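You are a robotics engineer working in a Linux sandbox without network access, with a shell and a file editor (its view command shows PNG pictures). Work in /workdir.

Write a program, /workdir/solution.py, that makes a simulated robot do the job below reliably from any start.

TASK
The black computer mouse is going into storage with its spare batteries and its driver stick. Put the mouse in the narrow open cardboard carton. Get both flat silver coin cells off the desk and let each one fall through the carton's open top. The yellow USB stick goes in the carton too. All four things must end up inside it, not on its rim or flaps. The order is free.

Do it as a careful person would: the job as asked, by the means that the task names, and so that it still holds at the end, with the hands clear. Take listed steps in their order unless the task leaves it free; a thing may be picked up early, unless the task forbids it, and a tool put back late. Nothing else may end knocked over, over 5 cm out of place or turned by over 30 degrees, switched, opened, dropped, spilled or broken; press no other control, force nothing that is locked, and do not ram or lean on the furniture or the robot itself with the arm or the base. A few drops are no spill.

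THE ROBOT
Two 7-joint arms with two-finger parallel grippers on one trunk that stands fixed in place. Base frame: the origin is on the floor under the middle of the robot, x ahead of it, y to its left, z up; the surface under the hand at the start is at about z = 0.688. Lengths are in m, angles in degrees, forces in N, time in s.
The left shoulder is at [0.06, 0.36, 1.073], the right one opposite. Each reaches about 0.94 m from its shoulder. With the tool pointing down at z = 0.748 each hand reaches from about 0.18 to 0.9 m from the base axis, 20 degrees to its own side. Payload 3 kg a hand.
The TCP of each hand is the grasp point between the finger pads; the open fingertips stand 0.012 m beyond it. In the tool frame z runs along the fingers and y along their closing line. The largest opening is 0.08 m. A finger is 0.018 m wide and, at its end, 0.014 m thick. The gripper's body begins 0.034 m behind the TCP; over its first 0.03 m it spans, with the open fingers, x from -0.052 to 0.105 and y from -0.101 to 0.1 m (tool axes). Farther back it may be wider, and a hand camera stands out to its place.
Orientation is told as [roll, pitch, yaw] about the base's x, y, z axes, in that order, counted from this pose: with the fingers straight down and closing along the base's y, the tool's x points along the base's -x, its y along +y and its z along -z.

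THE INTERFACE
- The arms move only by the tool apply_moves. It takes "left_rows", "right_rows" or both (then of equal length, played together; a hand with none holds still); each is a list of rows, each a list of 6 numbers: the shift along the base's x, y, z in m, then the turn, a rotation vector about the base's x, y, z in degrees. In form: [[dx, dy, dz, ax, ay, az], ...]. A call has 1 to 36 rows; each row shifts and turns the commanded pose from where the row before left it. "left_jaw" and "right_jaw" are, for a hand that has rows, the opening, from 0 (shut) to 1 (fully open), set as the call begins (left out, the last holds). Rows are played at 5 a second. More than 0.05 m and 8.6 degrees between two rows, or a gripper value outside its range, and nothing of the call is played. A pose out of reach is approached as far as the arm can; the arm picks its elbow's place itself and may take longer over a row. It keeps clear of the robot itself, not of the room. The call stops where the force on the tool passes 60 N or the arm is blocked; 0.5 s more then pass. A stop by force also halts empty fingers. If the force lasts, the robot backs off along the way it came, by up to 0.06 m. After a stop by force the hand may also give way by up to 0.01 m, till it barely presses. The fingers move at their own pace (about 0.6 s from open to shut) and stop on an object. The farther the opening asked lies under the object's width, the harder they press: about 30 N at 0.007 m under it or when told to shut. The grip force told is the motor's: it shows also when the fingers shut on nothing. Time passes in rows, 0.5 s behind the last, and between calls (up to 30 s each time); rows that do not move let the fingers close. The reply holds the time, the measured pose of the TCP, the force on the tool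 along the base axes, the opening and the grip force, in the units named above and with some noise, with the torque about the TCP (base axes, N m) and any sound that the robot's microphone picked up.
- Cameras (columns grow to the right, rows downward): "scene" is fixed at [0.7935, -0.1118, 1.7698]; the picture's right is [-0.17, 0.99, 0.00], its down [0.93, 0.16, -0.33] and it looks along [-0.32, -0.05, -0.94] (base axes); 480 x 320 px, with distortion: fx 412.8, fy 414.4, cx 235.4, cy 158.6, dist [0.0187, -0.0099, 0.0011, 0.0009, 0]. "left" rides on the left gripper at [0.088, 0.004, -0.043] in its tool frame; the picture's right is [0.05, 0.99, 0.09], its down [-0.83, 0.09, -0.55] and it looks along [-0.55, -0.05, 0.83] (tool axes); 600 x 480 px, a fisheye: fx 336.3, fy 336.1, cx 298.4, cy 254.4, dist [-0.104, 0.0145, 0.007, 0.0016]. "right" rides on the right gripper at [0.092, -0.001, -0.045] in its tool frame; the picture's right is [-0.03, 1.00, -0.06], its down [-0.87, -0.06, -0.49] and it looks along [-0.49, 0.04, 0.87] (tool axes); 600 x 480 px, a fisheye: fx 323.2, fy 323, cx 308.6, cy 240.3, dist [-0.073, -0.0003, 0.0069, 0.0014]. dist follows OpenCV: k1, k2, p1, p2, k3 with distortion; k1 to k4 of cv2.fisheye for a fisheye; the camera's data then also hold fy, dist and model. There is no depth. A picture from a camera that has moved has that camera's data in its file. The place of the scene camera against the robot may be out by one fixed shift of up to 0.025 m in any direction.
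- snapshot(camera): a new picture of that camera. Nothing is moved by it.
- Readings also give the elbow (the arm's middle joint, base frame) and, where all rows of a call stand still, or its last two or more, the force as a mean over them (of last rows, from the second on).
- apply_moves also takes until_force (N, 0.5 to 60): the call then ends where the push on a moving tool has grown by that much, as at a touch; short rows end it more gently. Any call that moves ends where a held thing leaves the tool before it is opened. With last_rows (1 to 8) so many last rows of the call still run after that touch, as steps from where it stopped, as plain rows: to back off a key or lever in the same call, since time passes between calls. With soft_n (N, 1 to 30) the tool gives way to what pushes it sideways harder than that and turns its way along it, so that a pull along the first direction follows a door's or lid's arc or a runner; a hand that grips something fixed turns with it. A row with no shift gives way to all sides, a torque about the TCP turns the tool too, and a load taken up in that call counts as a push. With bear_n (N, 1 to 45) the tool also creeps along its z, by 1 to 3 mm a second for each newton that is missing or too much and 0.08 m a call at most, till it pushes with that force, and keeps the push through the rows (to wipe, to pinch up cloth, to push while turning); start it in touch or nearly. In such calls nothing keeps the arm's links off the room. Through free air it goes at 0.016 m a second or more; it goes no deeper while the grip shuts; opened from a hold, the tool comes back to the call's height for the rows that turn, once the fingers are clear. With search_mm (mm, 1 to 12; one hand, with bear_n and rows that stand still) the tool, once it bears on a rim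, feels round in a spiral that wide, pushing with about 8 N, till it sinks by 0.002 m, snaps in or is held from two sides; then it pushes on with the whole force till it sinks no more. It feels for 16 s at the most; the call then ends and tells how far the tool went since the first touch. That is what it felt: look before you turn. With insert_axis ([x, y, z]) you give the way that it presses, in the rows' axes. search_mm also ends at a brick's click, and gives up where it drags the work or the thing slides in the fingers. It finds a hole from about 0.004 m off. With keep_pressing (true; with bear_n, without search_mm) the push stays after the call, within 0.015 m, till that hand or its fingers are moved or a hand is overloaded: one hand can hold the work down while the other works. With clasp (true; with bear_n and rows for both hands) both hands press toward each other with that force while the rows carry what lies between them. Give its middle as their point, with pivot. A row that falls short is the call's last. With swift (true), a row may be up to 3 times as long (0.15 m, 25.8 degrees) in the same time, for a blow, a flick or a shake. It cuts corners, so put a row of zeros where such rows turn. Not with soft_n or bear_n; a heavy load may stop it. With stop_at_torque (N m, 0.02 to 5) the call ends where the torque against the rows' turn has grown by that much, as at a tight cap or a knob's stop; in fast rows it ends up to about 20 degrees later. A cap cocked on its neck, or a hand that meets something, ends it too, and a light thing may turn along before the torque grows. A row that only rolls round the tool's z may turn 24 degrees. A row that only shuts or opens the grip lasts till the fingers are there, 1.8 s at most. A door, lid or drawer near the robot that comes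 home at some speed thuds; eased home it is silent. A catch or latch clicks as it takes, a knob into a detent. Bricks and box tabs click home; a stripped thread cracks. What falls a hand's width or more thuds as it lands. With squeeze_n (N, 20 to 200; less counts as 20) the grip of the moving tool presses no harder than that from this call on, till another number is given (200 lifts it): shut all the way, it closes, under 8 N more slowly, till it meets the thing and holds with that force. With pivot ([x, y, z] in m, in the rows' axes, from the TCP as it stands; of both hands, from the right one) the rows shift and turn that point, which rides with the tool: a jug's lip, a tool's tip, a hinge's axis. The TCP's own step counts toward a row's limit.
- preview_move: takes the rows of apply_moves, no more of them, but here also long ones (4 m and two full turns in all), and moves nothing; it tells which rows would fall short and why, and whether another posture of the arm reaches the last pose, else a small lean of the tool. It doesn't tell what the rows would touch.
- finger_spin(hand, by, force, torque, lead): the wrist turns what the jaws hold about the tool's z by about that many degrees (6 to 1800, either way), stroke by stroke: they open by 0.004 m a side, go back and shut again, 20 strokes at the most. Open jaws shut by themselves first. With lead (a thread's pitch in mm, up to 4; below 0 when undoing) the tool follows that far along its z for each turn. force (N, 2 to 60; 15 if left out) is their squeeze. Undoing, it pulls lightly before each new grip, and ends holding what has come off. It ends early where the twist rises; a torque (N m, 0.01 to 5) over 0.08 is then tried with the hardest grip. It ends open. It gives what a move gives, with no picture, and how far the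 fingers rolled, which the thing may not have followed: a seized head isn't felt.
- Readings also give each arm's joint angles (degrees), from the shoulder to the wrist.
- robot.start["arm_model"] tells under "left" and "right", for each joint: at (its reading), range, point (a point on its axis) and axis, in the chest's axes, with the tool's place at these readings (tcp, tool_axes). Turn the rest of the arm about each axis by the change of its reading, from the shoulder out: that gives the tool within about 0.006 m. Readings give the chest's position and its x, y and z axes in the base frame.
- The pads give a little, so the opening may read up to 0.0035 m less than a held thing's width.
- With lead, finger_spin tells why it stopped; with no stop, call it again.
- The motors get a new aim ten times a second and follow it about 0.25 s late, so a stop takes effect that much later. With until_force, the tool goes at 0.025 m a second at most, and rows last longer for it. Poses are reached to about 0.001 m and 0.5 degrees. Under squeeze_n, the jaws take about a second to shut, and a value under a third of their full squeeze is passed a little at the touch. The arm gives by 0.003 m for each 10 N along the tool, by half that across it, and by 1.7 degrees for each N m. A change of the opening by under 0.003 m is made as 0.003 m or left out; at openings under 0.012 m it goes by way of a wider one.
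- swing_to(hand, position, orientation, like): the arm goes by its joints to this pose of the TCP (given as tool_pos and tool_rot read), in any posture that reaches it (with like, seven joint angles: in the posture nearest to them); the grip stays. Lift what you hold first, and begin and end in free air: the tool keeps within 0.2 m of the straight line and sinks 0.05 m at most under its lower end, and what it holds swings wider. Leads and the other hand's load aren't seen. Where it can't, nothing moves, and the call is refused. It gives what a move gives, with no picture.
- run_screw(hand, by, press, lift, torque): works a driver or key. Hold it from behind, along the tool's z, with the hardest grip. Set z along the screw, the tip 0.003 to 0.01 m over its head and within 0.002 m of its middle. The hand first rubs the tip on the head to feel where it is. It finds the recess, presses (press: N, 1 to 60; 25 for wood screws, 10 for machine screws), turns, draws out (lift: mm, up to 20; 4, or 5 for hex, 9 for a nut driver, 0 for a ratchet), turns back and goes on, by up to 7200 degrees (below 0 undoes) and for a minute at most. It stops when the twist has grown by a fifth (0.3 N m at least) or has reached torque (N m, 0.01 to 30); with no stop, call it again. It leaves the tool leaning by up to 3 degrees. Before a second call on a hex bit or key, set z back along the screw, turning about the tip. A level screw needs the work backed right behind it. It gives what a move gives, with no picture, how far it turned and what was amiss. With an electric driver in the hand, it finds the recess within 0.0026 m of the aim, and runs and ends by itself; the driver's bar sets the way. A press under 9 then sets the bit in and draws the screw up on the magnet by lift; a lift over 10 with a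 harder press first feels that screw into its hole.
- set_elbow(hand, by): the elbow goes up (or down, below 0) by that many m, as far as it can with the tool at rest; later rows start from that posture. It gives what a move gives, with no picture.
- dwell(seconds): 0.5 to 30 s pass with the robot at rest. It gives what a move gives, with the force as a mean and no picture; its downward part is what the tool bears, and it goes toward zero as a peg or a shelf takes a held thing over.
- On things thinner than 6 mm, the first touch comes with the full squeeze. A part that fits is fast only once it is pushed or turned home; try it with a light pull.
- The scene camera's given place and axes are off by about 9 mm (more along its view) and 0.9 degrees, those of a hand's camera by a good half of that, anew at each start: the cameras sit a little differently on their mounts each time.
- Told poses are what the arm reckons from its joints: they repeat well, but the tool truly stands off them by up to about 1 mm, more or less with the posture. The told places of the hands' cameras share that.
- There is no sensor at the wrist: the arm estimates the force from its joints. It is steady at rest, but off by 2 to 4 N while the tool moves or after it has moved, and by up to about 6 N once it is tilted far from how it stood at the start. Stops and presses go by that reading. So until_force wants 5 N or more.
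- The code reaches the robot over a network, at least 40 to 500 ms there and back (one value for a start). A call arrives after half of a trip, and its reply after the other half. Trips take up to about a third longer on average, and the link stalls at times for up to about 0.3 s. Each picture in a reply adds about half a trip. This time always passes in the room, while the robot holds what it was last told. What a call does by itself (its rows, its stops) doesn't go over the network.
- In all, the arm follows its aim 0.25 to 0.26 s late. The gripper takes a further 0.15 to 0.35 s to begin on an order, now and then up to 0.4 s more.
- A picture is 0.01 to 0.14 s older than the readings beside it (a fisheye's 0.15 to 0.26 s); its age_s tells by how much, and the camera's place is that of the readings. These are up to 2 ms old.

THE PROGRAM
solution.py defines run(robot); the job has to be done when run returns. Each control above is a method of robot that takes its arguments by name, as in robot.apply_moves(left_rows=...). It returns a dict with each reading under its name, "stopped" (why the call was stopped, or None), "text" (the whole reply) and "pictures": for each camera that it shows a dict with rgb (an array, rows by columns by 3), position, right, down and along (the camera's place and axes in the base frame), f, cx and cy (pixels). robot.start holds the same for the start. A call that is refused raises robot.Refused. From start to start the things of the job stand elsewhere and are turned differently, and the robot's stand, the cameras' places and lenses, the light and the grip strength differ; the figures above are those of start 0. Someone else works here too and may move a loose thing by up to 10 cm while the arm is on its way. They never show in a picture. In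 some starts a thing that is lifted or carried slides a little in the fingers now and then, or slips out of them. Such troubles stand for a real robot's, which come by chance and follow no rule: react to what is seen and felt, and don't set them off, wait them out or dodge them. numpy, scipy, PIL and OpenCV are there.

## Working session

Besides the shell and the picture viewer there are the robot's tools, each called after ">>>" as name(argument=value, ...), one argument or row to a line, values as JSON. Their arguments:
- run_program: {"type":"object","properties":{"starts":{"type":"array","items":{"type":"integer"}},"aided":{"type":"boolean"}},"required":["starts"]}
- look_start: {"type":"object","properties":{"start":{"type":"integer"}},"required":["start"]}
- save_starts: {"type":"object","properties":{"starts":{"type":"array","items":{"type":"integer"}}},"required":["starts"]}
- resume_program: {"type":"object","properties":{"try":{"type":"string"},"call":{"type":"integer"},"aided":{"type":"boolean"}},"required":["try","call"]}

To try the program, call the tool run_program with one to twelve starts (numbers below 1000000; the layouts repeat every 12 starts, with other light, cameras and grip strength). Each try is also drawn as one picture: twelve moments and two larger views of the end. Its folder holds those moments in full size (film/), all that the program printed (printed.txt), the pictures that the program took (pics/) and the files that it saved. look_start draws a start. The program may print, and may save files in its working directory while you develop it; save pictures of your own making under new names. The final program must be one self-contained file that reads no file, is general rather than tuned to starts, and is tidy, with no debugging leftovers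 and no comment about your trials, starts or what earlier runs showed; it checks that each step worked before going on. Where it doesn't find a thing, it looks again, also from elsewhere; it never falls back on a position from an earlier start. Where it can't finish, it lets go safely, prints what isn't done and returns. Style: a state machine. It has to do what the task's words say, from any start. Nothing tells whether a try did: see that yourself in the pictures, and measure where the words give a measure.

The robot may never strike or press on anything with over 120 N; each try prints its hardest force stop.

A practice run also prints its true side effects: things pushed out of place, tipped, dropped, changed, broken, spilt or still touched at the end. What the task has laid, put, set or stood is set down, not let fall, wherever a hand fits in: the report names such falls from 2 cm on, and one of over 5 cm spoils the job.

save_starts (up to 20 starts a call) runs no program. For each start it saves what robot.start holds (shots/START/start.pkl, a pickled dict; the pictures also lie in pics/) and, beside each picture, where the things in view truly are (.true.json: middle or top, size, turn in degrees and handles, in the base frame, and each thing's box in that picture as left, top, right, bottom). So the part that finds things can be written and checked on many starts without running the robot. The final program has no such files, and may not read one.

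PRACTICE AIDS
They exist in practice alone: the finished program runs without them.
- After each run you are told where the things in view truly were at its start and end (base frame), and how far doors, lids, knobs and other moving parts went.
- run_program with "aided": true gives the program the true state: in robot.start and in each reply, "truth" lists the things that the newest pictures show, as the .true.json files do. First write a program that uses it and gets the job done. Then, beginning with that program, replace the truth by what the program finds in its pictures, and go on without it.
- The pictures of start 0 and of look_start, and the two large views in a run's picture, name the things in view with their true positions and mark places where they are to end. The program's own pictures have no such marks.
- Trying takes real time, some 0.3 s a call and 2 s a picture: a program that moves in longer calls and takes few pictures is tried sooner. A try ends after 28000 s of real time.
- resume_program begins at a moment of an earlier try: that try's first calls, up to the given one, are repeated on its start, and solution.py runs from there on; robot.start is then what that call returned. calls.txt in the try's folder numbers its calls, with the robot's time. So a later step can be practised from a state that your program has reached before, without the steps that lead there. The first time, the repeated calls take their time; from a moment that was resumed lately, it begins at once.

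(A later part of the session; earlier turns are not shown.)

```bash
cd /workdir && cat dev/src/20_carton.py dev/src/28_find.py
```

```text
# ---------------------------------------------------------------- fitting shapes to edges

def desk_height(cloud):
    """The lowest well-filled level of the point cloud above the floor."""
    z = np.sort(cloud[cloud[:, 2] > 0.4, 2])
    if len(z) < 30:
        return None
    count = np.searchsorted(z, z + 0.003) - np.searchsorted(z, z - 0.003)
    height = z[np.argmax(count >= 0.3 * count.max())]
    for _ in range(8):
        height = z[np.abs(z - height) < 0.0025].mean()
    return float(height)


def find_edges(view, pieces, reach):
    """Looks across short 3-D line pieces (n, 2, 3) for an edge within so many pixels.

    Gives the edge's pixel place, its normal, its offset and a strength from 0 to 1."""
    t = np.linspace(0.08, 0.92, 9)[None, :, None]
    uv = view.project(pieces[:, :1] * (1 - t) + pieces[:, 1:] * t)
    normal = unit(uv[:, -1] - uv[:, 0])[:, ::-1] * [1, -1]
    offsets = np.arange(-reach - 2, reach + 2.1, 0.5)
    probe = uv[:, :, None] + offsets[:, None] * normal[:, None, None]
    profile = np.sqrt(bilinear(view.rgb, probe) + np.float32(10))
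    steps = profile[:, :, 3:] - profile[:, :, :-3]
    slope = np.linalg.norm(steps.mean(1), axis=2)
    clutter = steps.var(1).sum(2)[:, 1:-1]
    before, here, after = slope[:, :-2], slope[:, 1:-1], slope[:, 2:]
    at = offsets[1:-4] + 0.75
    strength = here ** 2 / (here ** 2 + 0.2 ** 2 + 0.6 * clutter) * ((here >= before) & (here > after))
    best = (strength * here ** 0.3 * np.exp(-0.5 * (at / (0.7 * reach)) ** 2)).argmax(1)
    before, here, after, strength = (a[np.arange(len(best)), best] for a in (before, here, after, strength))
    offset = at[best] + np.clip(0.25 * (after - before) / (2 * here - before - after + 1e-9), -0.5, 0.5)
    seen = bilinear(view.valid, uv).min(1) > 0.99
    return uv[:, 4] + offset[:, None] * normal, normal, offset, strength * seen


def fit_shape(shape, views, sigma, reaches):
    """Moves a shape till its outlines lie on edges in all views.

    sigma tells how far its place, its turn (radians) and its scale may be off."""
    sigma = np.asarray(sigma, float)

    def moved(x):
        return type(shape)(shape.pose.nudged(x * sigma), shape.scale + x[6] * sigma[6])

    x = np.zeros(7)
    for reach in reaches:
        now, targets = moved(x), []
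        for view in views:
            pieces = now.outline(view)
            if len(pieces):
                uv, normal, _, strength = find_edges(view, now.place(pieces), reach)
                targets.append((view, pieces.mean(1), uv, normal, strength))

        def residuals(y):
            trial, parts = moved(y), [y]
            for view, middles, uv, normal, strength in targets:
                miss = ((view.project(trial.place(middles)) - uv) * normal).sum(1)
                parts.append(strength * miss / np.sqrt(1 + (miss / (0.4 * reach)) ** 2))
            return np.concatenate(parts)

        x = least_squares(residuals, x, method="lm", max_nfev=60).x
    return moved(x)


def edge_support(shape, views, pixels=1.2):
    """The share of a shape's visible outline that lies on edges."""
    total, count = 0.0, 0
    for view in views:
        pieces = shape.place(shape.outline(view))
        pieces = pieces[view.sees(pieces).all(1)]
        if len(pieces):
            _, _, offset, strength = find_edges(view, pieces, 3)
            slack = pixels + 0.25 / np.linalg.norm(pieces[:, 0] - view.pose.p, axis=1)
            total += (strength * (np.abs(offset) < slack)).sum()
            count += len(pieces)
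    return total / max(count, 12)


class Shape:
    """A rigid thing of known proportions, at a pose and a scale."""

    def __init__(self, pose, scale):
        self.pose, self.scale = pose, scale

    def place(self, points):
        return self.pose.out(np.asarray(points, float) * self.scale)

    def own(self, points):
        return self.pose.into(points) / self.scale

    def carried(self, frame):
        """The same shape with its pose taken from within the frame to the outside."""
        return type(self)(frame @ self.pose, self.scale)

    @property
    def points(self):
        return self.place(self.SKIN)


# ---------------------------------------------------------------- the carton

class Carton(Shape):
    """An open box: x runs along it, the lid stands up at +y, a small flap leans in at each end."""

    HALF_LENGTH, HALF_WIDTH, RIM = 0.069, 0.0343, 0.113
    FLAP = (0.048, 0.028, 0.1375)       # top corner of an end flap
    LID = (0.069, 0.0432, 0.178)        # top corner of the lid
    TUCK = (0.051, 0.033, 0.192)        # top corner of the lid's tongue

    @classmethod
    def sheets(cls):
        """The card as parallelograms, each a corner and two sides."""
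        a, b, h = cls.HALF_LENGTH, cls.HALF_WIDTH, cls.RIM
        (fx, fy, fz), (_, ly, lz), (tx, ty, tz) = cls.FLAP, cls.LID, cls.TUCK
        sheets = [[(-a, b, h), (2 * a, 0, 0), (0, ly - b, lz - h)],
                  [(-tx, ly, lz), (2 * tx, 0, 0), (0, ty - ly, tz - lz)]]
        for side in (-1, 1):
            sheets += [[(-a, side * b, 0), (2 * a, 0, 0), (0, 0, h)],
                       [(side * a, -b, 0), (0, 2 * b, 0), (0, 0, h)],
                       [(side * a, -fy, h), (0, 2 * fy, 0), (side * (fx - a), 0, fz - h)]]
        return np.array(sheets, float)

    @classmethod
    def edges(cls):
        """The free edges and folds of the card, cut into short pieces."""
        lines = {}
        for number, (o, u, v) in enumerate(cls.sheets()):
            sides = [(o + v, o + u + v), (o, o + v), (o + u, o + u + v)] + ([(o, o + u)] if number != 1 else [])
            lines.update({tuple(np.round(p + q, 4)): (p, q) for p, q in sides})
        pieces = []
        for p, q in lines.values():
            stops = np.linspace(p, q, 1 + max(1, round(np.linalg.norm(q - p) / 0.024)))
            pieces += zip(stops[:-1], stops[1:])
        return np.array(pieces)

    @classmethod
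    def hides_own(cls, eye, points):
        """Whether card lies between the eye and each point, all in the carton's own frame."""
        o, u, v = cls.sheets().transpose(1, 0, 2)
        to_sheet = np.linalg.inv(np.stack([u, v, unit(np.cross(u, v))], 2))
        near = np.einsum("sij,nsj->nsi", to_sheet, points[:, None] - o)
        far = np.einsum("sij,sj->si", to_sheet, eye - o)
        crosses = (near[..., 2] * far[:, 2] < 0) & (np.abs(near[..., 2]) > 0.001)
        share = near[..., 2:] / np.where(crosses, near[..., 2] - far[:, 2], 1)[..., None]
        at = (near + share * (far - near))[..., :2]
        return (crosses & (np.abs(at - 0.5) < 0.51).all(2)).any(1)

    def hides(self, eye, points):
        return self.hides_own(self.own(eye), self.own(points).reshape(-1, 3))

    def outline(self, view):
        return CARTON_EDGES[~self.hides_own(self.own(view.pose.p), CARTON_EDGES.mean(1))]

    def surface(self, spacing):
        points = []
        for o, u, v in self.sheets():
            i, j = (np.linspace(0, 1, 2 + int(np.linalg.norm(side) / spacing)) for side in (u, v))
            points.append((o + i[:, None, None] * u + j[:, None] * v).reshape(-1, 3))
        return self.place(np.vstack(points))

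    def covers(self, points, margin=0.0):
        """Whether points lie over the carton's footprint."""
        half = np.array([self.HALF_LENGTH, self.HALF_WIDTH]) * self.scale + margin
        return (np.abs(self.pose.into(points)[..., :2]) < half).all(-1)

    def outward(self, point):
        """The outward normal of the wall that faces a point."""
        local = self.own(point)[:2]
        axis = np.argmax(np.abs(local) - (self.HALF_LENGTH, self.HALF_WIDTH))
        return self.pose.R[:, axis] * (1 if local[axis] > 0 else -1)

    @property
    def points(self):
        return self.place(CARTON_EDGES.reshape(-1, 3))

    @property
    def mouth(self):
        return self.place([0, 0, self.FLAP[2]])

    @property
    def top(self):
        return self.pose.p[2] + self.TUCK[2] * self.scale + 0.003


CARTON_EDGES = Carton.edges()


def straight_edge_maps(view, z, directions):
    """The view from straight above: for each direction, where a long light edge runs that way."""
    drop = view.pose.p[2] - z
    cell = drop / 260
    grid = plane_grid(view.pose.p + 0.5 * drop * view.pose.R[:, 2], 1.6 * drop, cell, z)
    rgb, seen = view.colours(grid)
    seen = cv2.erode(seen.astype(np.uint8), np.ones((7, 7), np.uint8))
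    image = cv2.GaussianBlur(np.sqrt(rgb + np.float32(10)), (0, 0), 0.9)
    grey, tint = image.mean(2), image[..., 0] - image[..., 2]
    along_x, along_y = np.gradient(np.dstack([grey, 0.6 * tint]), axis=(0, 1))
    size = np.sqrt((along_x ** 2 + along_y ** 2).sum(2) + np.float32(0.04 ** 2))
    bright = float(np.percentile(grey[seen > 0], 85)) if seen.any() else 1.0
    light = np.clip((cv2.medianBlur(grey, 5) / bright - 0.45) / 0.2, 0, 1)
    weight = (seen * cv2.dilate(light, np.ones((5, 5), np.uint8)) / size)[..., None]
    along_x, along_y = along_x * weight, along_y * weight
    maps = {}
    for direction in directions:
        c, s, _ = map(float, level(direction))
        kernel = np.zeros((29, 29), np.float32)
        for step in np.linspace(-14, 14, 113):
            kernel[round(14 + step * c), round(14 + step * s)] += 1 / 113
        line = cv2.filter2D(cv2.addWeighted(along_y, c, along_x, -s, 0), -1, kernel) ** 2
        line = cv2.dilate(line[..., 0] + line[..., 1], np.ones((5, 5), np.uint8))
        maps[direction] = cv2.GaussianBlur(line, (0, 0), 1.2)[::2, ::2].copy()
    dark = cv2.blur((1 - light) * seen, (7, 7))[::2, ::2].copy()
    return maps, dark, grid[0, 0, :2], 2 * cell


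def carton_probes():
    """Points on the carton's level edges: (side that shows it, point, direction or None for dark, weight)."""
    (fx, _, fz), (_, ly, lz), (_, ty, tz) = Carton.FLAP, Carton.LID, Carton.TUCK
    a, b, h = Carton.HALF_LENGTH, Carton.HALF_WIDTH, Carton.RIM
    probes = []
    for end in (-a, a):
        for side, y, z, weight in (("any", ly, lz, 1), ("any", ty, tz, 1), ("front", -b, h, 1), ("front", -b, 0, 0.5),
                                   ("back", b, h, 1.5), ("back", b, 0, 1)):
            probes += [(side, (0.42 * end, y, z), 0, weight), (side, (1.6 * end, y, z), 0, -0.6 * weight)]
        probes += [("any", (np.sign(end) * fx, 0, fz), 90, 0.7), ("any", (end, 0, h), 90, 0.7),
                   ("any", (end, 0, 0), 90, 0.4), ("any", (0.7 * end, (b + ly) / 2, (h + lz) / 2), None, -1)]
    return probes


def carton_guesses(views, z, centre, half, scales, count):
    """The best places and headings for the carton's level edges, by search on a grid."""
    cell, headings, probes = 0.005, range(0, 360, 5), carton_probes()
    grid = plane_grid(centre, half, cell, z)
    score = np.zeros((len(scales), len(headings)) + grid.shape[:2], np.float32)
    for view in views:
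        eye = view.pose.p
        if eye[2] < z + Carton.TUCK[2] * max(scales) + 0.02:
            continue
        maps, dark, origin, map_cell = straight_edge_maps(view, z + Carton.RIM, range(0, 180, 5))
        for j, yaw in enumerate(headings):
            R = turn(Z, yaw)
            behind = (eye - grid) @ R[:, 1] > 0.08
            for i, scale in enumerate(scales):
                sums = {"any": 0, "front": 0, "back": 0}
                for side, point, direction, weight in probes:
                    first = grid[0, 0] + scale * R @ point
                    zoom = (eye[2] - z - Carton.RIM) / (eye[2] - first[2])
                    row, col = (eye[:2] + zoom * (first - eye)[:2] - origin) / map_cell
                    k = zoom * cell / map_cell
                    source = dark if direction is None else maps[(yaw + direction) % 180]
                    sums[side] += weight * cv2.warpAffine(source, np.array([[k, 0, col], [0, k, row]]), behind.shape,
                                                          flags=cv2.INTER_LINEAR | cv2.WARP_INVERSE_MAP)
                score[i, j] += sums["any"] + np.where(behind, sums["back"], sums["front"])
    best_scale, score = score.argmax(0), score.max(0)
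    peaks = np.argwhere(score == ndimage.maximum_filter(score, 3, mode="wrap"))
    peaks = peaks[np.argsort(-score[tuple(peaks.T)])[:count]]
    return [Carton(Pose(grid[row, col], turn(Z, headings[j])), scales[best_scale[j, row, col]]) for j, row, col in peaks]


def refine_carton(carton, views, reaches=(6, 4, 3, 2), scale_sigma=0.02):
    return fit_shape(carton, views, [0.01, 0.01, 0.0006, 0.006, 0.006, 0.1, scale_sigma], reaches)


def find_carton(views, z, centre, half, scales=(0.94, 1.0, 1.06, 1.12, 1.18, 1.24)):
    """The carton that fits the views best within a square, and how well it fits."""
    guesses = carton_guesses(views, z, centre, half, scales, 200)
    guesses.sort(key=lambda guess: -edge_support(guess, views, 2.5))
    fits = [refine_carton(guess, views, scale_sigma=0.02 if len(scales) > 1 else 0.0003) for guess in guesses[:12]]
    supports = [edge_support(fit, views) for fit in fits]
    return fits[int(np.argmax(supports))], max(supports)


# ---------------------------------------------------------------- finding the loose things

def blend(views, grid, measure):
    """The mean of a measure over the views that show each grid point; near views count most."""
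    total, weights = 0, 1e-6
    for view in views:
        rgb, seen = view.colours(grid)
        seen = cv2.erode(seen.astype(np.uint8), np.ones((5, 5), np.uint8))
        weight = (seen / ((grid - view.pose.p) ** 2).sum(2) ** 2).astype(np.float32)[..., None]
        total, weights = total + weight * np.atleast_3d(measure(rgb / view.white)), weights + weight
    return total / weights


def edge_field(rgb, faint=0.012):
    """Edge directions as doubled angles (cosine, sine), about 1 long at a clear edge; then lightness."""
    image = cv2.GaussianBlur(np.sqrt(rgb + 0.03), (0, 0), 1.0)
    along_x, along_y = np.gradient(image, axis=(0, 1))
    size = (along_x ** 2 + along_y ** 2).sum(2) + faint ** 2
    return np.dstack([(along_x ** 2 - along_y ** 2).sum(2) / size, (2 * along_x * along_y).sum(2) / size,
                      image.mean(2)])


def yellowness(rgb):
    red, green, blue = cv2.split(cv2.GaussianBlur(rgb, (0, 0), 0.7))
    return (np.minimum(red, green) - blue - 0.3 * np.abs(red - green)) / ((red + green) / 2 + 0.15)


def outline_match(field, ring, cell):
    """How well the edges follow a closed level outline when it is centred on each grid point."""
    reach = int(np.abs(ring).max() / cell) + 2
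    tangent = unit(np.roll(ring, -1, 0) - np.roll(ring, 1, 0))
    kernel = np.zeros((2 * reach + 1, 2 * reach + 1, 2), np.float32)
    doubled = np.c_[tangent[:, 1] ** 2 - tangent[:, 0] ** 2, -2 * tangent[:, 0] * tangent[:, 1]]
    np.add.at(kernel, tuple(np.round(ring[:, :2] / cell + reach).astype(int).T), doubled / len(ring))
    return sum(cv2.filter2D(field[..., k], -1, kernel[..., k], borderType=cv2.BORDER_CONSTANT) for k in (0, 1))


def peaks(score, spacing, least):
    """Indices of the local maxima over a threshold, best first."""
    found = np.argwhere((score == ndimage.maximum_filter(score, spacing)) & (score > least))
    return [tuple(index) for index in found[np.argsort(-score[tuple(found.T)])]]


class Cell(Shape):
    """A coin cell lying flat."""

    NAME, WIDTH, HEIGHT = "coin cell", 0.0187, 0.0028
    LIKELY, CERTAIN = 0.5, 0.66
    GRIP_RANGE = (0.0145, 0.021)
    SEARCH_AREA = ([0.6, 0.1], 0.5)
    RING = np.array([level(a) for a in range(0, 360, 3)]) * WIDTH / 2
    SKIN = np.vstack([RING[::10], RING[::10] + HEIGHT * Z])

    @classmethod
    def find(cls, views, centre, half, desk, scale):
        """Round edges of the right size at the desk's level, each with a score."""
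        grid = plane_grid(centre, half, 0.001, desk + 0.002)
        field = blend(views, grid, edge_field)
        score = np.max([outline_match(field, cls.RING * scale * k, 0.001) for k in (0.95, 1.03)], 0)
        score = cv2.GaussianBlur(score, (0, 0), 0.7)
        return [(cls(Pose(grid[index]).at_height(desk), scale), float(score[index]))
                for index in peaks(score, 15, cls.LIKELY)]


class Stick(Shape):
    """The USB stick: x runs along it from the middle of its yellow body; its plug may be at either end."""

    NAME, LENGTH, WIDTH, HEIGHT = "USB stick", 0.0375, 0.0167, 0.0075
    LIKELY, CERTAIN = 0.3, 0.55
    GRIP_RANGE = (0.004, 0.056)
    SEARCH_AREA = ([0.6, 0.1], 0.5)
    SKIN = np.vstack([box_edges((-LENGTH / 2, -WIDTH / 2, 0), (LENGTH / 2, WIDTH / 2, HEIGHT)),
                      box_edges((-0.031, -0.006, 0.001), (0.031, 0.006, 0.006))])

    @classmethod
    def find(cls, views, centre, half, desk, scale):
        """Yellow rectangles of the right size at the desk's level, each with a score."""
        grid = plane_grid(centre, half, 0.001, desk + 0.6 * cls.HEIGHT * scale)
        value = blend(views, grid, yellowness)[..., 0]
        strongest = cv2.dilate(value, np.ones((13, 13), np.uint8))
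        yellow = ((value > 0.55 * strongest) & (strongest > 0.25)).astype(np.uint8)
        yellow = cv2.morphologyEx(yellow, cv2.MORPH_CLOSE, np.ones((7, 7), np.uint8))
        size, found = np.array([cls.LENGTH, cls.WIDTH]) * scale + 0.002, []
        for contour in cv2.findContours(yellow, cv2.RETR_EXTERNAL, cv2.CHAIN_APPROX_SIMPLE)[0]:
            corners = grid[0, 0, :2] + 0.001 * cv2.boxPoints(cv2.minAreaRect(contour))[:, ::-1]
            short, long = sorted(np.diff(corners[:3], axis=0), key=np.linalg.norm)
            sides = np.linalg.norm([long, short], axis=1)
            filled = 1e-6 * cv2.contourArea(cv2.convexHull(contour)) / (sides.prod() + 1e-6)
            score = float(filled - np.linalg.norm(sides - size) / 0.025)
            if score > cls.LIKELY:
                found.append((cls(Pose([*corners.mean(0), desk], turn(Z, heading(long))), scale), score))
        return found


class Mouse(Shape):
    """A dome on a flat sole: x runs to its nose, z up from the sole."""

    NAME = "mouse"
    BUTTONS = (0.018, 0.05)     # where they begin and end; their sides are the only upright faces to grip
    LIKELY, CERTAIN = 0.5, 0.65
    GRIP_RANGE = (0.045, 0.063)
    SEARCH_AREA = ([0.6, -0.2], 0.65)
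    # x, half width and height of its cross sections
    SECTIONS = np.array([(-55, 1.5, 5), (-47, 20, 21), (-42, 26, 28), (-37, 30, 32), (-29, 33.7, 35.5),
                         (-20, 35, 37), (-8, 34.3, 36), (4, 32.3, 33.5), (22, 29, 28), (38, 25.6, 22),
                         (46, 21, 18), (55, 1.5, 4)]) / 1000
    SKIN = np.array([(x, width * np.cos(a), height * np.sin(a))
                     for x, width, height in SECTIONS for a in np.linspace(0, np.pi, 17)]
                    + [(x, y, z) for x, z in ((0.018, 0.029), (0.05, 0.019), (0.05, 0.016)) for y in (-0.0255, 0.0255)])

    def outline(self, view):
        return self.silhouette(self.own(view.pose.p), 40)

    @classmethod
    def silhouette(cls, eye, count):
        """Short pieces along the contour that the eye sees, all in the mouse's own frame."""
        rays = cls.SKIN - eye
        ahead = unit(rays.mean(0))
        flat = rays @ np.linalg.svd(ahead[None])[2][1:].T / np.maximum(rays @ ahead, 0.005)[:, None]
        ring = cls.SKIN[ConvexHull(flat).vertices]
        ring = np.vstack([ring, ring[:1]])
        length = np.r_[0, np.cumsum(np.linalg.norm(np.diff(ring, axis=0), axis=1))]
        middles = np.linspace(0, length[-1], count, endpoint=False)
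        before, here, after = (np.stack([np.interp((middles + d) % length[-1], length, c) for c in ring.T], 1)
                               for d in (-0.004, 0, 0.004))
        return np.stack([here - (after - before) / 2, here + (after - before) / 2], 1)

    def blemish(self, views):
        """How far the pictures' colours within its outline are from plain black."""
        marks = []
        for view in views:
            ring = self.outline(view).mean(1)
            rgb, seen = view.colours(self.place(np.linspace(ring.mean(0), ring, 21)[4:18]))
            shade = np.sqrt(rgb / view.white + 0.03)
            if seen.all(0).any():
                marks.append(np.mean((4 * np.abs(np.diff(shade, 2, axis=0)) + np.maximum(shade[1:-1] - 0.6, 0))[:, seen.all(0)]))
        return float(np.mean(marks)) if marks else 1.0

    @classmethod
    def find(cls, views, centre, half, desk, scale):
        """Plain black domes of the right outline, each with a score."""
        cell, headings, scores = 0.0025, range(0, 360, 10), []
        grid = plane_grid(centre, half, cell, desk + 0.006)
        field = cv2.GaussianBlur(blend(views, grid, lambda rgb: edge_field(rgb, 0.025)), (0, 0), 0.8)
        busy = 0.5 * np.hypot(field[..., 0], field[..., 1]) + np.maximum(field[..., 2] - 0.5, 0)
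        for yaw in headings:
            ring = cls.silhouette(10 * Z, 160).mean(1) @ turn(Z, yaw).T * scale
            inside = cv2.fillConvexPoly(np.zeros((61, 61), np.float32),
                                        np.round(30 + 0.8 * ring[:, 1::-1] / cell).astype(np.int32), 1)
            scores.append(outline_match(field, ring, cell) - cv2.filter2D(busy, -1, inside / inside.sum()))
        found = []
        for index in peaks(np.max(scores, 0), 15, 0.03)[:8]:
            place, yaw = grid[index], headings[int(np.argmax([score[index] for score in scores]))]
            near = sorted((v for v in views if v.sees(place)), key=lambda v: np.linalg.norm(v.pose.p - place))[:4]
            fits = [fit_shape(cls(Pose(place, turn(Z, yaw + flip)).at_height(desk), scale), near,
                              [0.008, 0.008, 0.0005, 0.002, 0.002, 0.15, 0.01], (8, 5, 3, 2)) for flip in (0, 180)]
            best = max(fits, key=lambda fit: edge_support(fit, near))
            found.append((best, edge_support(best, near) - 0.5 * best.blemish(near)))
        return [pair for pair in found if pair[1] > cls.LIKELY]
```

```bash
cd /workdir && cat dev/log.py dev/data.py dev/ed.py dev/sum.sh dev/lg.sh dev/build.sh dev/dev.sh
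```

```text
# ======== dev logging
import pickle, time, traceback
np.set_printoptions(precision=4,suppress=True,linewidth=250)
LOG=[]; SHOTS=[]; LAST={}; TRUE={}
NAMES={'mouse':'M','open game pad carton':'K','old coin cell':'O','coin cell':'C','usb stick':'U'}
_print=print
def log(*a): LOG.append('%6.1f #%d '%(LAST.get('time',0),LAST.get('n',0))+' '.join(str(x) for x in a))
def print(*a): log('PRINT',*a); _print(*a)
def rp(p): return '%s%s'%(np.round(p.p,3).tolist(),np.round(Rotation.from_matrix(p.R@TOOL_DOWN).as_euler('xyz',degrees=True)).astype(int).tolist())
class Spy:
    def __init__(s,r): s._r=r; s.start=r.start; s.Refused=r.Refused; LAST.update({k:v for k,v in r.start.items() if k not in('pictures','truth','arm_model')}); LAST['n']=0; s._truth(r.start); [SHOTS.append((h,r.start['pictures'][h],dict(LAST),r.start.get('truth'))) for h in HANDS]
    def _truth(s,r):
        for t in r.get('truth') or []:
            if t['name'] in NAMES:
                c=np.array(t['centre']); rel=[c]+[Pose(LAST[h+'_tool_pos'],Rotation.from_euler('xyz',LAST[h+'_tool_rot'],degrees=True).as_matrix()@TOOL_DOWN).into(c) for h in HANDS]
                o=TRUE.get(t['name']); TRUE[t['name']]=rel
                near=[i for i in (1,2) if np.linalg.norm(rel[i])<.07]
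                if o is None or min(np.abs(o[i]-rel[i]).max() for i in [0]+near)>.0016: log('   TRUE',NAMES[t['name']],t['centre'],t['yaw'],t['tilt'],*[(HANDS[i-1],np.round(o[i]*1e3) if o else '',np.round(rel[i]*1e3)) for i in near])
    def __getattr__(s,n):
        def f(**k):
            LAST['n']+=1
            try: r=getattr(s._r,n)(**k)
            except s.Refused as e:
                LAST['n']-=1; log('  REFUSED',n,str(e)[:50],np.round(k.get('like',0)),LAST.get(k.get('hand','left')+'_joint angles')); raise
            if n=='snapshot':
                SHOTS.append((k['camera'],r['pictures'][k['camera']],dict(LAST),r.get('truth'))); log('  snap',len(SHOTS)-1,k['camera']); s._truth(r)
            else:
                LAST.update({a:v for a,v in r.items() if a not in('pictures','truth')})
                h=k.get('hand') or ('left' if 'left_rows' in k else 'right')
                heard=[l for l in r['text'].split('\n') if 'heard' in l]
                if n!='dwell' or heard or r['stopped']:
                    log(' ',n[:5],h[0],r[h+'_tool_pos'],np.round(r[h+'_tool_rot']).astype(int).tolist(),'w',r[h+'_width'],'F',r[h+'_wrist_force'],(r['stopped'] or '')[:90],heard or '')
                s._truth(r)
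            return r
        return f
def _wrap(cls,name,show):
    g=getattr(cls,name)
    def f(*a,**k):
        if name.startswith('do_'): log('==',name)
        t=time.process_time(); r=g(*a,**k)
        if show: log('   >',name,show(r,*a),'%.1fs'%(time.process_time()-t))
        return r
    setattr(cls,name,f)
for n in dir(Job):
    if n.startswith('do_'): _wrap(Job,n,None)
for cls in [c for c in list(globals().values()) if isinstance(c,type) and c.__name__ in('Job','Scene','Workplace')]:
    if hasattr(cls,'find'): _wrap(cls,'find',lambda r,s,kind,*a:(kind.NAME,[(np.round(t.pose.p[:2],4).tolist(),round(heading(t.pose.R[:,0])),round(float(sc),2)) for t,sc in sorted(r,key=lambda x:-x[1])[:4]]))
    if hasattr(cls,'plan'): _wrap(cls,'plan',lambda r,*a:(round(r.cost),rp(r.poses[-1]),r.opening and round(r.opening,3),np.round(r.posture).astype(int).tolist()))
def run(robot):
    job=None
    try:
        job=Job(Spy(robot)); job.run()
    finally:
        sc=getattr(job,'place',job)
        if sc is not None and sc.carton is not None: log('desk',sc.desk,'carton',sc.carton.place([0,0.0047,0.0965]),heading(sc.carton.pose.R[:,0]),sc.carton.scale,'cpu',time.process_time())
        open('log.txt','w').write('\n'.join(LOG)+'\n'); pickle.dump(SHOTS,open('shots.pkl','wb'))
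        if sc is not None and sc.carton is not None: pickle.dump(dict(mount=sc.survey.mount,desk=sc.desk,carton=(sc.carton.pose.p,sc.carton.pose.R,sc.carton.scale),clutter=sc.clutter,tall=sc.tall_clutter),open('state.pkl','wb'))
import pickle,sys,time,glob,os
sys.path.insert(0,'/workdir/dev')
from sol import *
from mont import mont
np.set_printoptions(precision=4,suppress=True,linewidth=200)
def toolpose(r,h): return Pose(r[h+'_tool_pos'],Rotation.from_euler('xyz',r[h+'_tool_rot'],degrees=True).as_matrix()@TOOL_DOWN)
def load(s):
    sh=pickle.load(open(f'/workdir/runs/004_start{s}/shots.pkl','rb'))
    return [View(h,p,toolpose(r,h),r[h+'_width']) for h,p,r,t in sh],{t['name']:t for x in sh for t in x[3]}
def cached(s):
    S,V,T=pickle.load(open(f'/workdir/dev/cache/{s}.pkl','rb'))
    for v in V: v.white=v._white()
    return S,V,T
def carton_err(c,T):
    t=T['open game pad carton']; ctr=c.place([0,0.0047,0.0965])
    return np.round((ctr-t['centre'])*1e3,1),round(wrap(heading(c.pose.R[:,0])-t['yaw']),1),round(c.scale-t['size'][2]/.193,3),round(np.degrees(np.arccos(c.pose.R[2,2])),1),t['tilt']
def draw(v,shape,k=2,pad=20,size=None):
    im=cv2.resize(v.rgb[:,:,::-1],None,fx=k,fy=k,interpolation=cv2.INTER_CUBIC)
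    uv=(v.project(shape.place(shape.outline(v)))+.5)*k-.5
    for a,b in uv: cv2.line(im,tuple(np.round((a*.7+b*.3)*8).astype(int)),tuple(np.round((a*.3+b*.7)*8).astype(int)),(0,255,0),1,cv2.LINE_AA,3)
    lo=np.clip(uv.reshape(-1,2).min(0)-pad,0,[im.shape[1]-20,im.shape[0]-20]).astype(int); hi=np.maximum((uv.reshape(-1,2).max(0)+pad).astype(int),lo+20)
    im=im[lo[1]:hi[1],lo[0]:hi[0]]
    if size: f=size/max(im.shape[:2]); im=cv2.resize(im,None,fx=f,fy=f,interpolation=cv2.INTER_AREA)
    return im
def runviews(run,S=None):
    sh=pickle.load(open(f'/workdir/runs/{run}/shots.pkl','rb')); out=[]
    for h,p,r,t in sh:
        if h=='scene': out.append(None); continue
        v=View(h,p,toolpose(r,h),r[h+'_width']); v.r=r; v.T={x['name']:x for x in t or []}
        out.append(S.correct(v) if S else v)
    return out
def gam(im,g=.55): return ((im/255.)**g*255).astype(np.uint8)
def true_mouse(t): return Mouse(Pose(np.r_[t['centre'][:2],t['foot_top_z'][0]],turn(Z,t['yaw']+90)),t['size'][1]/.11)
def kin(s):
    st=pickle.load(open(f'/workdir/shots/{s}/start.pkl','rb'))
    return {h:Kinematics(st['arm_model'][h],Pose(st['chest position'],np.transpose(st['chest axes']))) for h in HANDS}

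def true_carton(t):
    sc=t['size'][0]/.139; R=turn(Z,t['yaw'])
    return Carton(Pose(np.r_[t['centre'][:2],t['foot_top_z'][0]]-R[:,1]*.0047*sc,R),sc*1.005)

def runstate(run):
    st=pickle.load(open(f'/workdir/runs/{run}/state.pkl','rb')); S=Survey(); S.mount=st['mount']
    st['carton']=Carton(Pose(*st['carton'][:2]),st['carton'][2]); return st,runviews(run,S)
def crop(v,pts,size=300,pad=10,g=.6):
    uv=v.project(pts); lo=np.clip(uv.min(0)-pad,0,[580,460]).astype(int); hi=np.maximum((uv.max(0)+pad).astype(int),lo+20)
    im=gam(v.rgb[lo[1]:hi[1],lo[0]:hi[0],::-1],g); f=size/max(im.shape[:2]); return cv2.resize(im,None,fx=f,fy=f,interpolation=cv2.INTER_CUBIC)
def sub(path, old, new):
    s=open(path).read(); assert s.count(old)==1,(path,old,s.count(old)); open(path,'w').write(s.replace(old,new,1))
def cut(path, a, b, new):
    s=open(path).read(); i=s.index(a); j=s.index(b,i) if b else len(s); open(path,'w').write(s[:i]+new+s[j:])
HEAD,BODY,CAM,CAR,FIND,ROOM,HAND,PLACE,JOB=['/workdir/dev/src/'+n+'.py' for n in '00_head 05_body 10_camera 20_carton 28_find 30_room 40_hand 45_place 50_job'.split()]
# key lines of runs
for r in "$@"; do echo "== $r"; grep "PRINT\|plan\|REFUS\|support\|refit\|track\|located\|inside\|TRUE [KM]" /workdir/runs/$r/log.txt | sed -e "s/array//g" -e 's/  */ /g' -e 's/np.float64//' -e 's/^ *[0-9.]* //' | cut -c1-125; done
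# lg.sh run from to : log lines of calls from..to
awk -v a=$2 -v b=$3 '{n=substr($2,2)+0; if(n>=a&&n<=b)print}' /workdir/runs/$1/log.txt | grep -v "snap\|== do_ch" | sed -e "s/array//g" -e 's/  */ /g' -e 's/stopped in row/SR/' -e 's/np.float64//' | cut -c1-${4:-150}
cd /workdir/dev; cat src/*.py > sol.py
cd /workdir/dev; cat src/*.py > sol.py; cat sol.py log.py > ../solution.py
```

```bash
cd /workdir && sh dev/sum.sh 015_start11 | head -70; ls runs/015_start11
```

```text
== 015_start11
#0 TRUE M [0.583, -0.618, 0.79] -88.0 0
#0 TRUE K [0.889, -0.015, 0.876] -5.0 1
#36 PRINT pick: the left hand finds no free way to the coin cell
#43 > plan (2, '[0.685, -0.031, 0.781][0, 0, 40]', (0.033), [32, 37, 0, 69, 0, 74, 72]) 0.1s
#54 > plan (209, '[0.805, -0.012, 0.927][0, -48, -5]', 0.027, [27, 29, 0, 95, -58, 19, 71]) 0.6s
#60 carton support [0.76 0.75]
#63 carton support [0.73]
#71 inside 0 [0.002 0. 0.637]
#82 > plan (5, '[0.731, -0.005, 0.781][0, 0, -6]', (0.033), [29, 46, 0, 55, 0, 79, 22]) 0.1s
#94 > plan (209, '[0.805, -0.012, 0.927][0, 48, 175]', 0.027, [27, 29, 0, 95, -58, 19, -108]) 0.6s
#101 carton support [0.66 0.75]
#104 carton support [0.72]
#109 inside 0 [0.001 0.006 0.644]
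#127 PRINT pick: the left hand finds no free way to the coin cell
#134 > plan (4, '[0.782, 0.118, 0.781][0, 0, -15]', (0.035), [19, 45, 0, 57, 0, 79, 4]) 0.1s
#145 > plan (207, '[0.805, -0.012, 0.927][0, -48, -5]', 0.028, [27, 32, 0, 93, -59, 19, 73]) 1.5s
#151 carton support [0.77 0.74]
#154 carton support [0.68]
#162 inside 0 [0. 0.038 0.66 ]
#173 > plan (17, '[0.739, -0.008, 0.782][0, -8, 0]', (0.035), [30, 38, 0, 70, -4, 65, 31]) 0.7s
#185 > plan (207, '[0.806, -0.011, 0.929][-16, -45, 17]', 0.028, [27, 32, 0, 93, -59, 18, 88]) 1.5s
#190 carton support [0.69 0.76]
#193 carton support [0.7]
#201 inside 0 [0.001 0.004 0.637]
#219 PRINT pick: the left hand finds no free way to the coin cell
#231 PRINT pick: the left hand finds no free way to the coin cell
#237 > plan (93, '[0.784, -0.007, 0.784][0, -34, -2]', (0.033), [30, 28, 0, 94, -31, 31, 51]) 0.3s
#245 PRINT pick: the USB stick is no longer where it was
#253 PRINT pick: the left hand finds no free way to the coin cell
#259 > plan (92, '[0.784, -0.007, 0.784][0, -34, -2]', (0.033), [30, 28, 0, 94, -31, 31, 51]) 0.3s
#267 PRINT pick: the USB stick is no longer where it was
#275 PRINT pick: the left hand finds no free way to the coin cell
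#281 > plan (88, '[0.784, -0.007, 0.784][0, -34, -4]', (0.033), [29, 28, 0, 95, -29, 29, 48]) 0.3s
#286 PRINT pick: the USB stick is no longer where it was
#294 PRINT pick: the left hand finds no free way to the coin cell
#306 PRINT pick: the left hand finds no free way to the coin cell
#318 PRINT pick: the left hand finds no free way to the coin cell
#324 > plan (89, '[0.784, -0.007, 0.784][0, -34, -3]', (0.033), [29, 28, 0, 94, -30, 30, 48]) 0.3s
#329 PRINT pick: the USB stick is no longer where it was
#337 PRINT pick: the left hand finds no free way to the coin cell
#343 > plan (87, '[0.784, -0.007, 0.784][0, -34, -3]', (0.033), [29, 28, 0, 95, -30, 30, 48]) 0.3s
#351 PRINT pick: the USB stick is no longer where it was
#359 PRINT pick: the left hand finds no free way to the coin cell
#365 > plan (88, '[0.784, -0.007, 0.784][0, -34, -3]', (0.033), [29, 28, 0, 94, -30, 30, 48]) 0.3s
#370 PRINT pick: the USB stick is no longer where it was
#378 PRINT pick: the left hand finds no free way to the coin cell
#384 > plan (91, '[0.784, -0.007, 0.784][0, -34, -2]', (0.033), [30, 28, 0, 94, -30, 30, 50]) 0.3s
#389 PRINT pick: the USB stick is no longer where it was
#397 PRINT pick: the left hand finds no free way to the coin cell
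#409 PRINT pick: the left hand finds no free way to the coin cell
#415 > plan (91, '[0.785, -0.007, 0.784][0, -34, -4]', (0.033), [29, 28, 0, 94, -29, 30, 48]) 0.3s
#420 PRINT pick: the USB stick is no longer where it was
#428 PRINT pick: the left hand finds no free way to the coin cell
#434 > plan (88, '[0.784, -0.008, 0.784][0, -34, -5]', (0.033), [29, 28, 0, 95, -28, 28, 45]) 0.3s
#439 PRINT pick: the USB stick is no longer where it was
#447 PRINT pick: the left hand finds no free way to the coin cell
#459 PRINT pick: the left hand finds no free way to the coin cell
#472 PRINT pick: the left hand finds no free way to the coin cell
#478 > plan (87, '[0.784, -0.007, 0.784][0, -34, -4]', (0.033), [29, 28, 0, 95, -30, 29, 48]) 0.3s
#483 PRINT pick: the USB stick is no longer where it was
#491 PRINT pick: the left hand finds no free way to the coin cell
#497 PRINT pick: the left hand finds no free way to the coin cell
#515 > plan (14, '[0.605, -0.617, 0.794][0, 0, 2]', 0.08, [42, 45, -95, 92, 45, 92, -55]) 0.1s
#520 track [ 0.5834 -0.6176 0.7689] 1.9 0.86 1.105
#523 track [ 0.5831 -0.6176 0.769 ] 1.9 0.81 1.105
#535 refit [0.4997 0.0638 1.1032] 44 [24. -1. 26.] 0.79 1
#544 refit [0.5005 0.0657 1.1024] 44 [48. 2. 23.] 0.82 1
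#546 > plan (196, '[0.839, -0.009, 0.95][-23, -6, 71]', 0.065, [28, 43, 0, 55, -10, 60, 101]) 0.4s
#554 carton support [0.75 0.75]
calls.txt
film
film.png
log.txt
pics
printed.txt
shots.pkl
solution.py
state.pkl
```

```bash
cd /workdir && sh dev/lg.sh 015_start11 22 37 200; echo ...; sh dev/lg.sh 015_start11 232 246 200;  sh dev/sum.sh 015_start11 | tail -22
```

```text
 33.8 #22 swing r [0.5301, -0.0399, 1.2815] [0, 4, -35] w 0.08 F [0.9, -1.0, -1.7] 
 37.5 #25 swing r [0.4752, -0.2205, 1.2814] [0, 2, -22] w 0.08 F [0.6, -0.1, -0.2] 
 39.6 #26 swing r [0.4196, -0.4006, 1.2819] [0, 0, -10] w 0.08 F [1.4, 2.3, 0.0] 
 40.9 #28 > find ('USB stick', [([0.6856, -0.0313], 39, 0.7)]) 1.0s
 40.9 #28 > find ('coin cell', [([0.636, 0.108], 0, 0.92), ([0.78, 0.118], 0, 0.57), ([0.886, -0.295], 0, 0.54)]) 1.9s
 40.9 #28 > find ('mouse', [([0.5825, -0.6171], 1, 0.86), ([0.6031, 0.0868], -97, 0.66), ([0.845, 0.2857], -177, 0.65), ([0.6283, -0.789], -56, 0.63)]) 3.6s
 40.9 #28 == do_inspect
 73.5 #29 swing r [0.4197, -0.4003, 1.2819] [0, -15, 34] w 0.08 F [1.3, -0.6, -1.7] 
 75.3 #30 swing l [0.5422, 0.2843, 1.1562] [1, 10, 5] w 0.08 F [0.3, -2.0, 2.7] 
 78.1 #31 swing l [0.6621, 0.1733, 1.0313] [0, 20, 0] w 0.08 F [0.9, -1.7, 1.8] 
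 81.6 #34 swing l [0.6503, 0.0422, 1.0317] [0, 20, 0] w 0.08 F [1.2, -0.7, 1.0] 
 82.9 #36 > find ('USB stick', [([0.6857, -0.0319], 39, 0.82)]) 0.0s
 82.9 #36 > find ('coin cell', [([0.637, 0.109], 0, 0.95), ([0.782, 0.119], 0, 0.8)]) 0.1s
 82.9 #36 == do_pick
 82.9 #36 PRINT pick: the left hand finds no free way to the coin cell
 82.9 #36 == do_recover
 82.9 #36 == do_inspect
 90.0 #37 swing l [0.7156, -0.0082, 1.0508] [0, 5, -30] w 0.08 F [-0.2, -2.7, 1.1] 
...
 460.1 #232 swing l [0.7821, 0.1164, 1.0313] [0, 20, 60] w 0.0285 F [1.2, -1.9, -0.8] 
 463.7 #235 swing l [0.7382, -0.0036, 1.0312] [0, 20, 90] w 0.0285 F [2.4, -0.8, 1.9] 
 465.1 #237 > find ('USB stick', [([0.7854, -0.0069], 178, 0.65)]) 0.0s
 465.1 #237 > find ('coin cell', [([0.6358, 0.1095], 0, 0.97), ([0.7898, -0.0125], 0, 0.71), ([0.7868, -0.1935], 0, 0.63), ([0.7438, -0.1615], 0, 0.61)]) 0.1s
 465.1 #237 == do_pick
 465.1 #237 > plan (93, '[0.784, -0.007, 0.784][0, -34, -2]', (0.033), [30, 28, 0, 94, -31, 31, 51]) 0.3s
 467.8 #238 swing l [0.7366, -0.0031, 1.0344] [-20, -5, 45] w 0.0285 F [1.6, -0.3, 1.9] 
 469.6 #239 swing l [0.7339, -0.0045, 1.0385] [0, -34, -2] w 0.0285 F [1.1, -3.5, 1.9] 
 473.4 #240 apply l [0.7334, -0.0063, 0.8582] [0, -34, -1] w 0.0325 F [0.7, -1.7, 3.9] 
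 474.7 #242 > find ('USB stick', [([0.7799, -0.0069], 180, 0.32)]) 0.0s
 477.6 #243 apply l [0.7643, -0.0064, 0.8088] [0, -34, -1] w 0.0325 F [-0.6, -1.0, 2.5] 
 478.9 #245 > find ('USB stick', []) 0.0s
 478.9 #245 PRINT pick: the USB stick is no longer where it was
 478.9 #245 == do_recover
 483.0 #246 apply l [0.7333, -0.0052, 1.0391] [0, -34, -2] w 0.0325 F [2.7, -3.6, 1.5] 
 483.0 #246 == do_inspect
#544 refit [0.5005 0.0657 1.1024] 44 [48. 2. 23.] 0.82 1
#546 > plan (196, '[0.839, -0.009, 0.95][-23, -6, 71]', 0.065, [28, 43, 0, 55, -10, 60, 101]) 0.4s
#554 carton support [0.75 0.75]
#554 refit [ 0.8194 -0.009 1.0678] 83 [47. 1. 24.] 0.93 1
#555 PRINT release: the left hand fell short of its aim (stopped in row 21 (left hand): the force on the tool changed by as m
#569 carton located 0.74 [ 0.0007 -0.0007 -0.0002 0.0937 0.1123 0.3459]
#569 > plan (199, '[0.84, -0.01, 0.95][-23, -6, 72]', 0.065, [28, 45, 0, 53, -11, 61, 102]) 0.4s
#574 carton support [0.79 0.79]
#574 refit [ 0.8216 -0.0116 1.0653] 83 [47. 1. 24.] 0.9 1
#575 PRINT release: the left hand fell short of its aim (stopped in row 20 (left hand): the force on the tool changed by as m
#576 TRUE K [0.891, -0.015, 0.876] -5.0 1
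#589 carton located 0.74 [-0.0002 0.0002 -0. 0.0313 0.1522 -0.0494]
#589 > plan (198, '[0.841, -0.01, 0.95][-23, -6, 71]', 0.065, [28, 45, 0, 52, -10, 61, 101]) 0.4s
#594 carton support [0.81 0.79]
#594 refit [ 0.8222 -0.0112 1.0659] 83 [48. 1. 24.] 0.93 1
#595 TRUE K [0.874, -0.014, 0.886] -5.0 7
#598 carton support [0.51]
#599 TRUE M [0.889, -0.011, 0.824] 173.0 115
#599 TRUE K [0.895, -0.016, 0.876] -6.0 1
#607 inside 0 [0.011 0.912 0.657]
#610 PRINT Not done: 1 USB stick is not in the carton.
#610 PRINT Not done: 2 coin cell is not in the carton.
```

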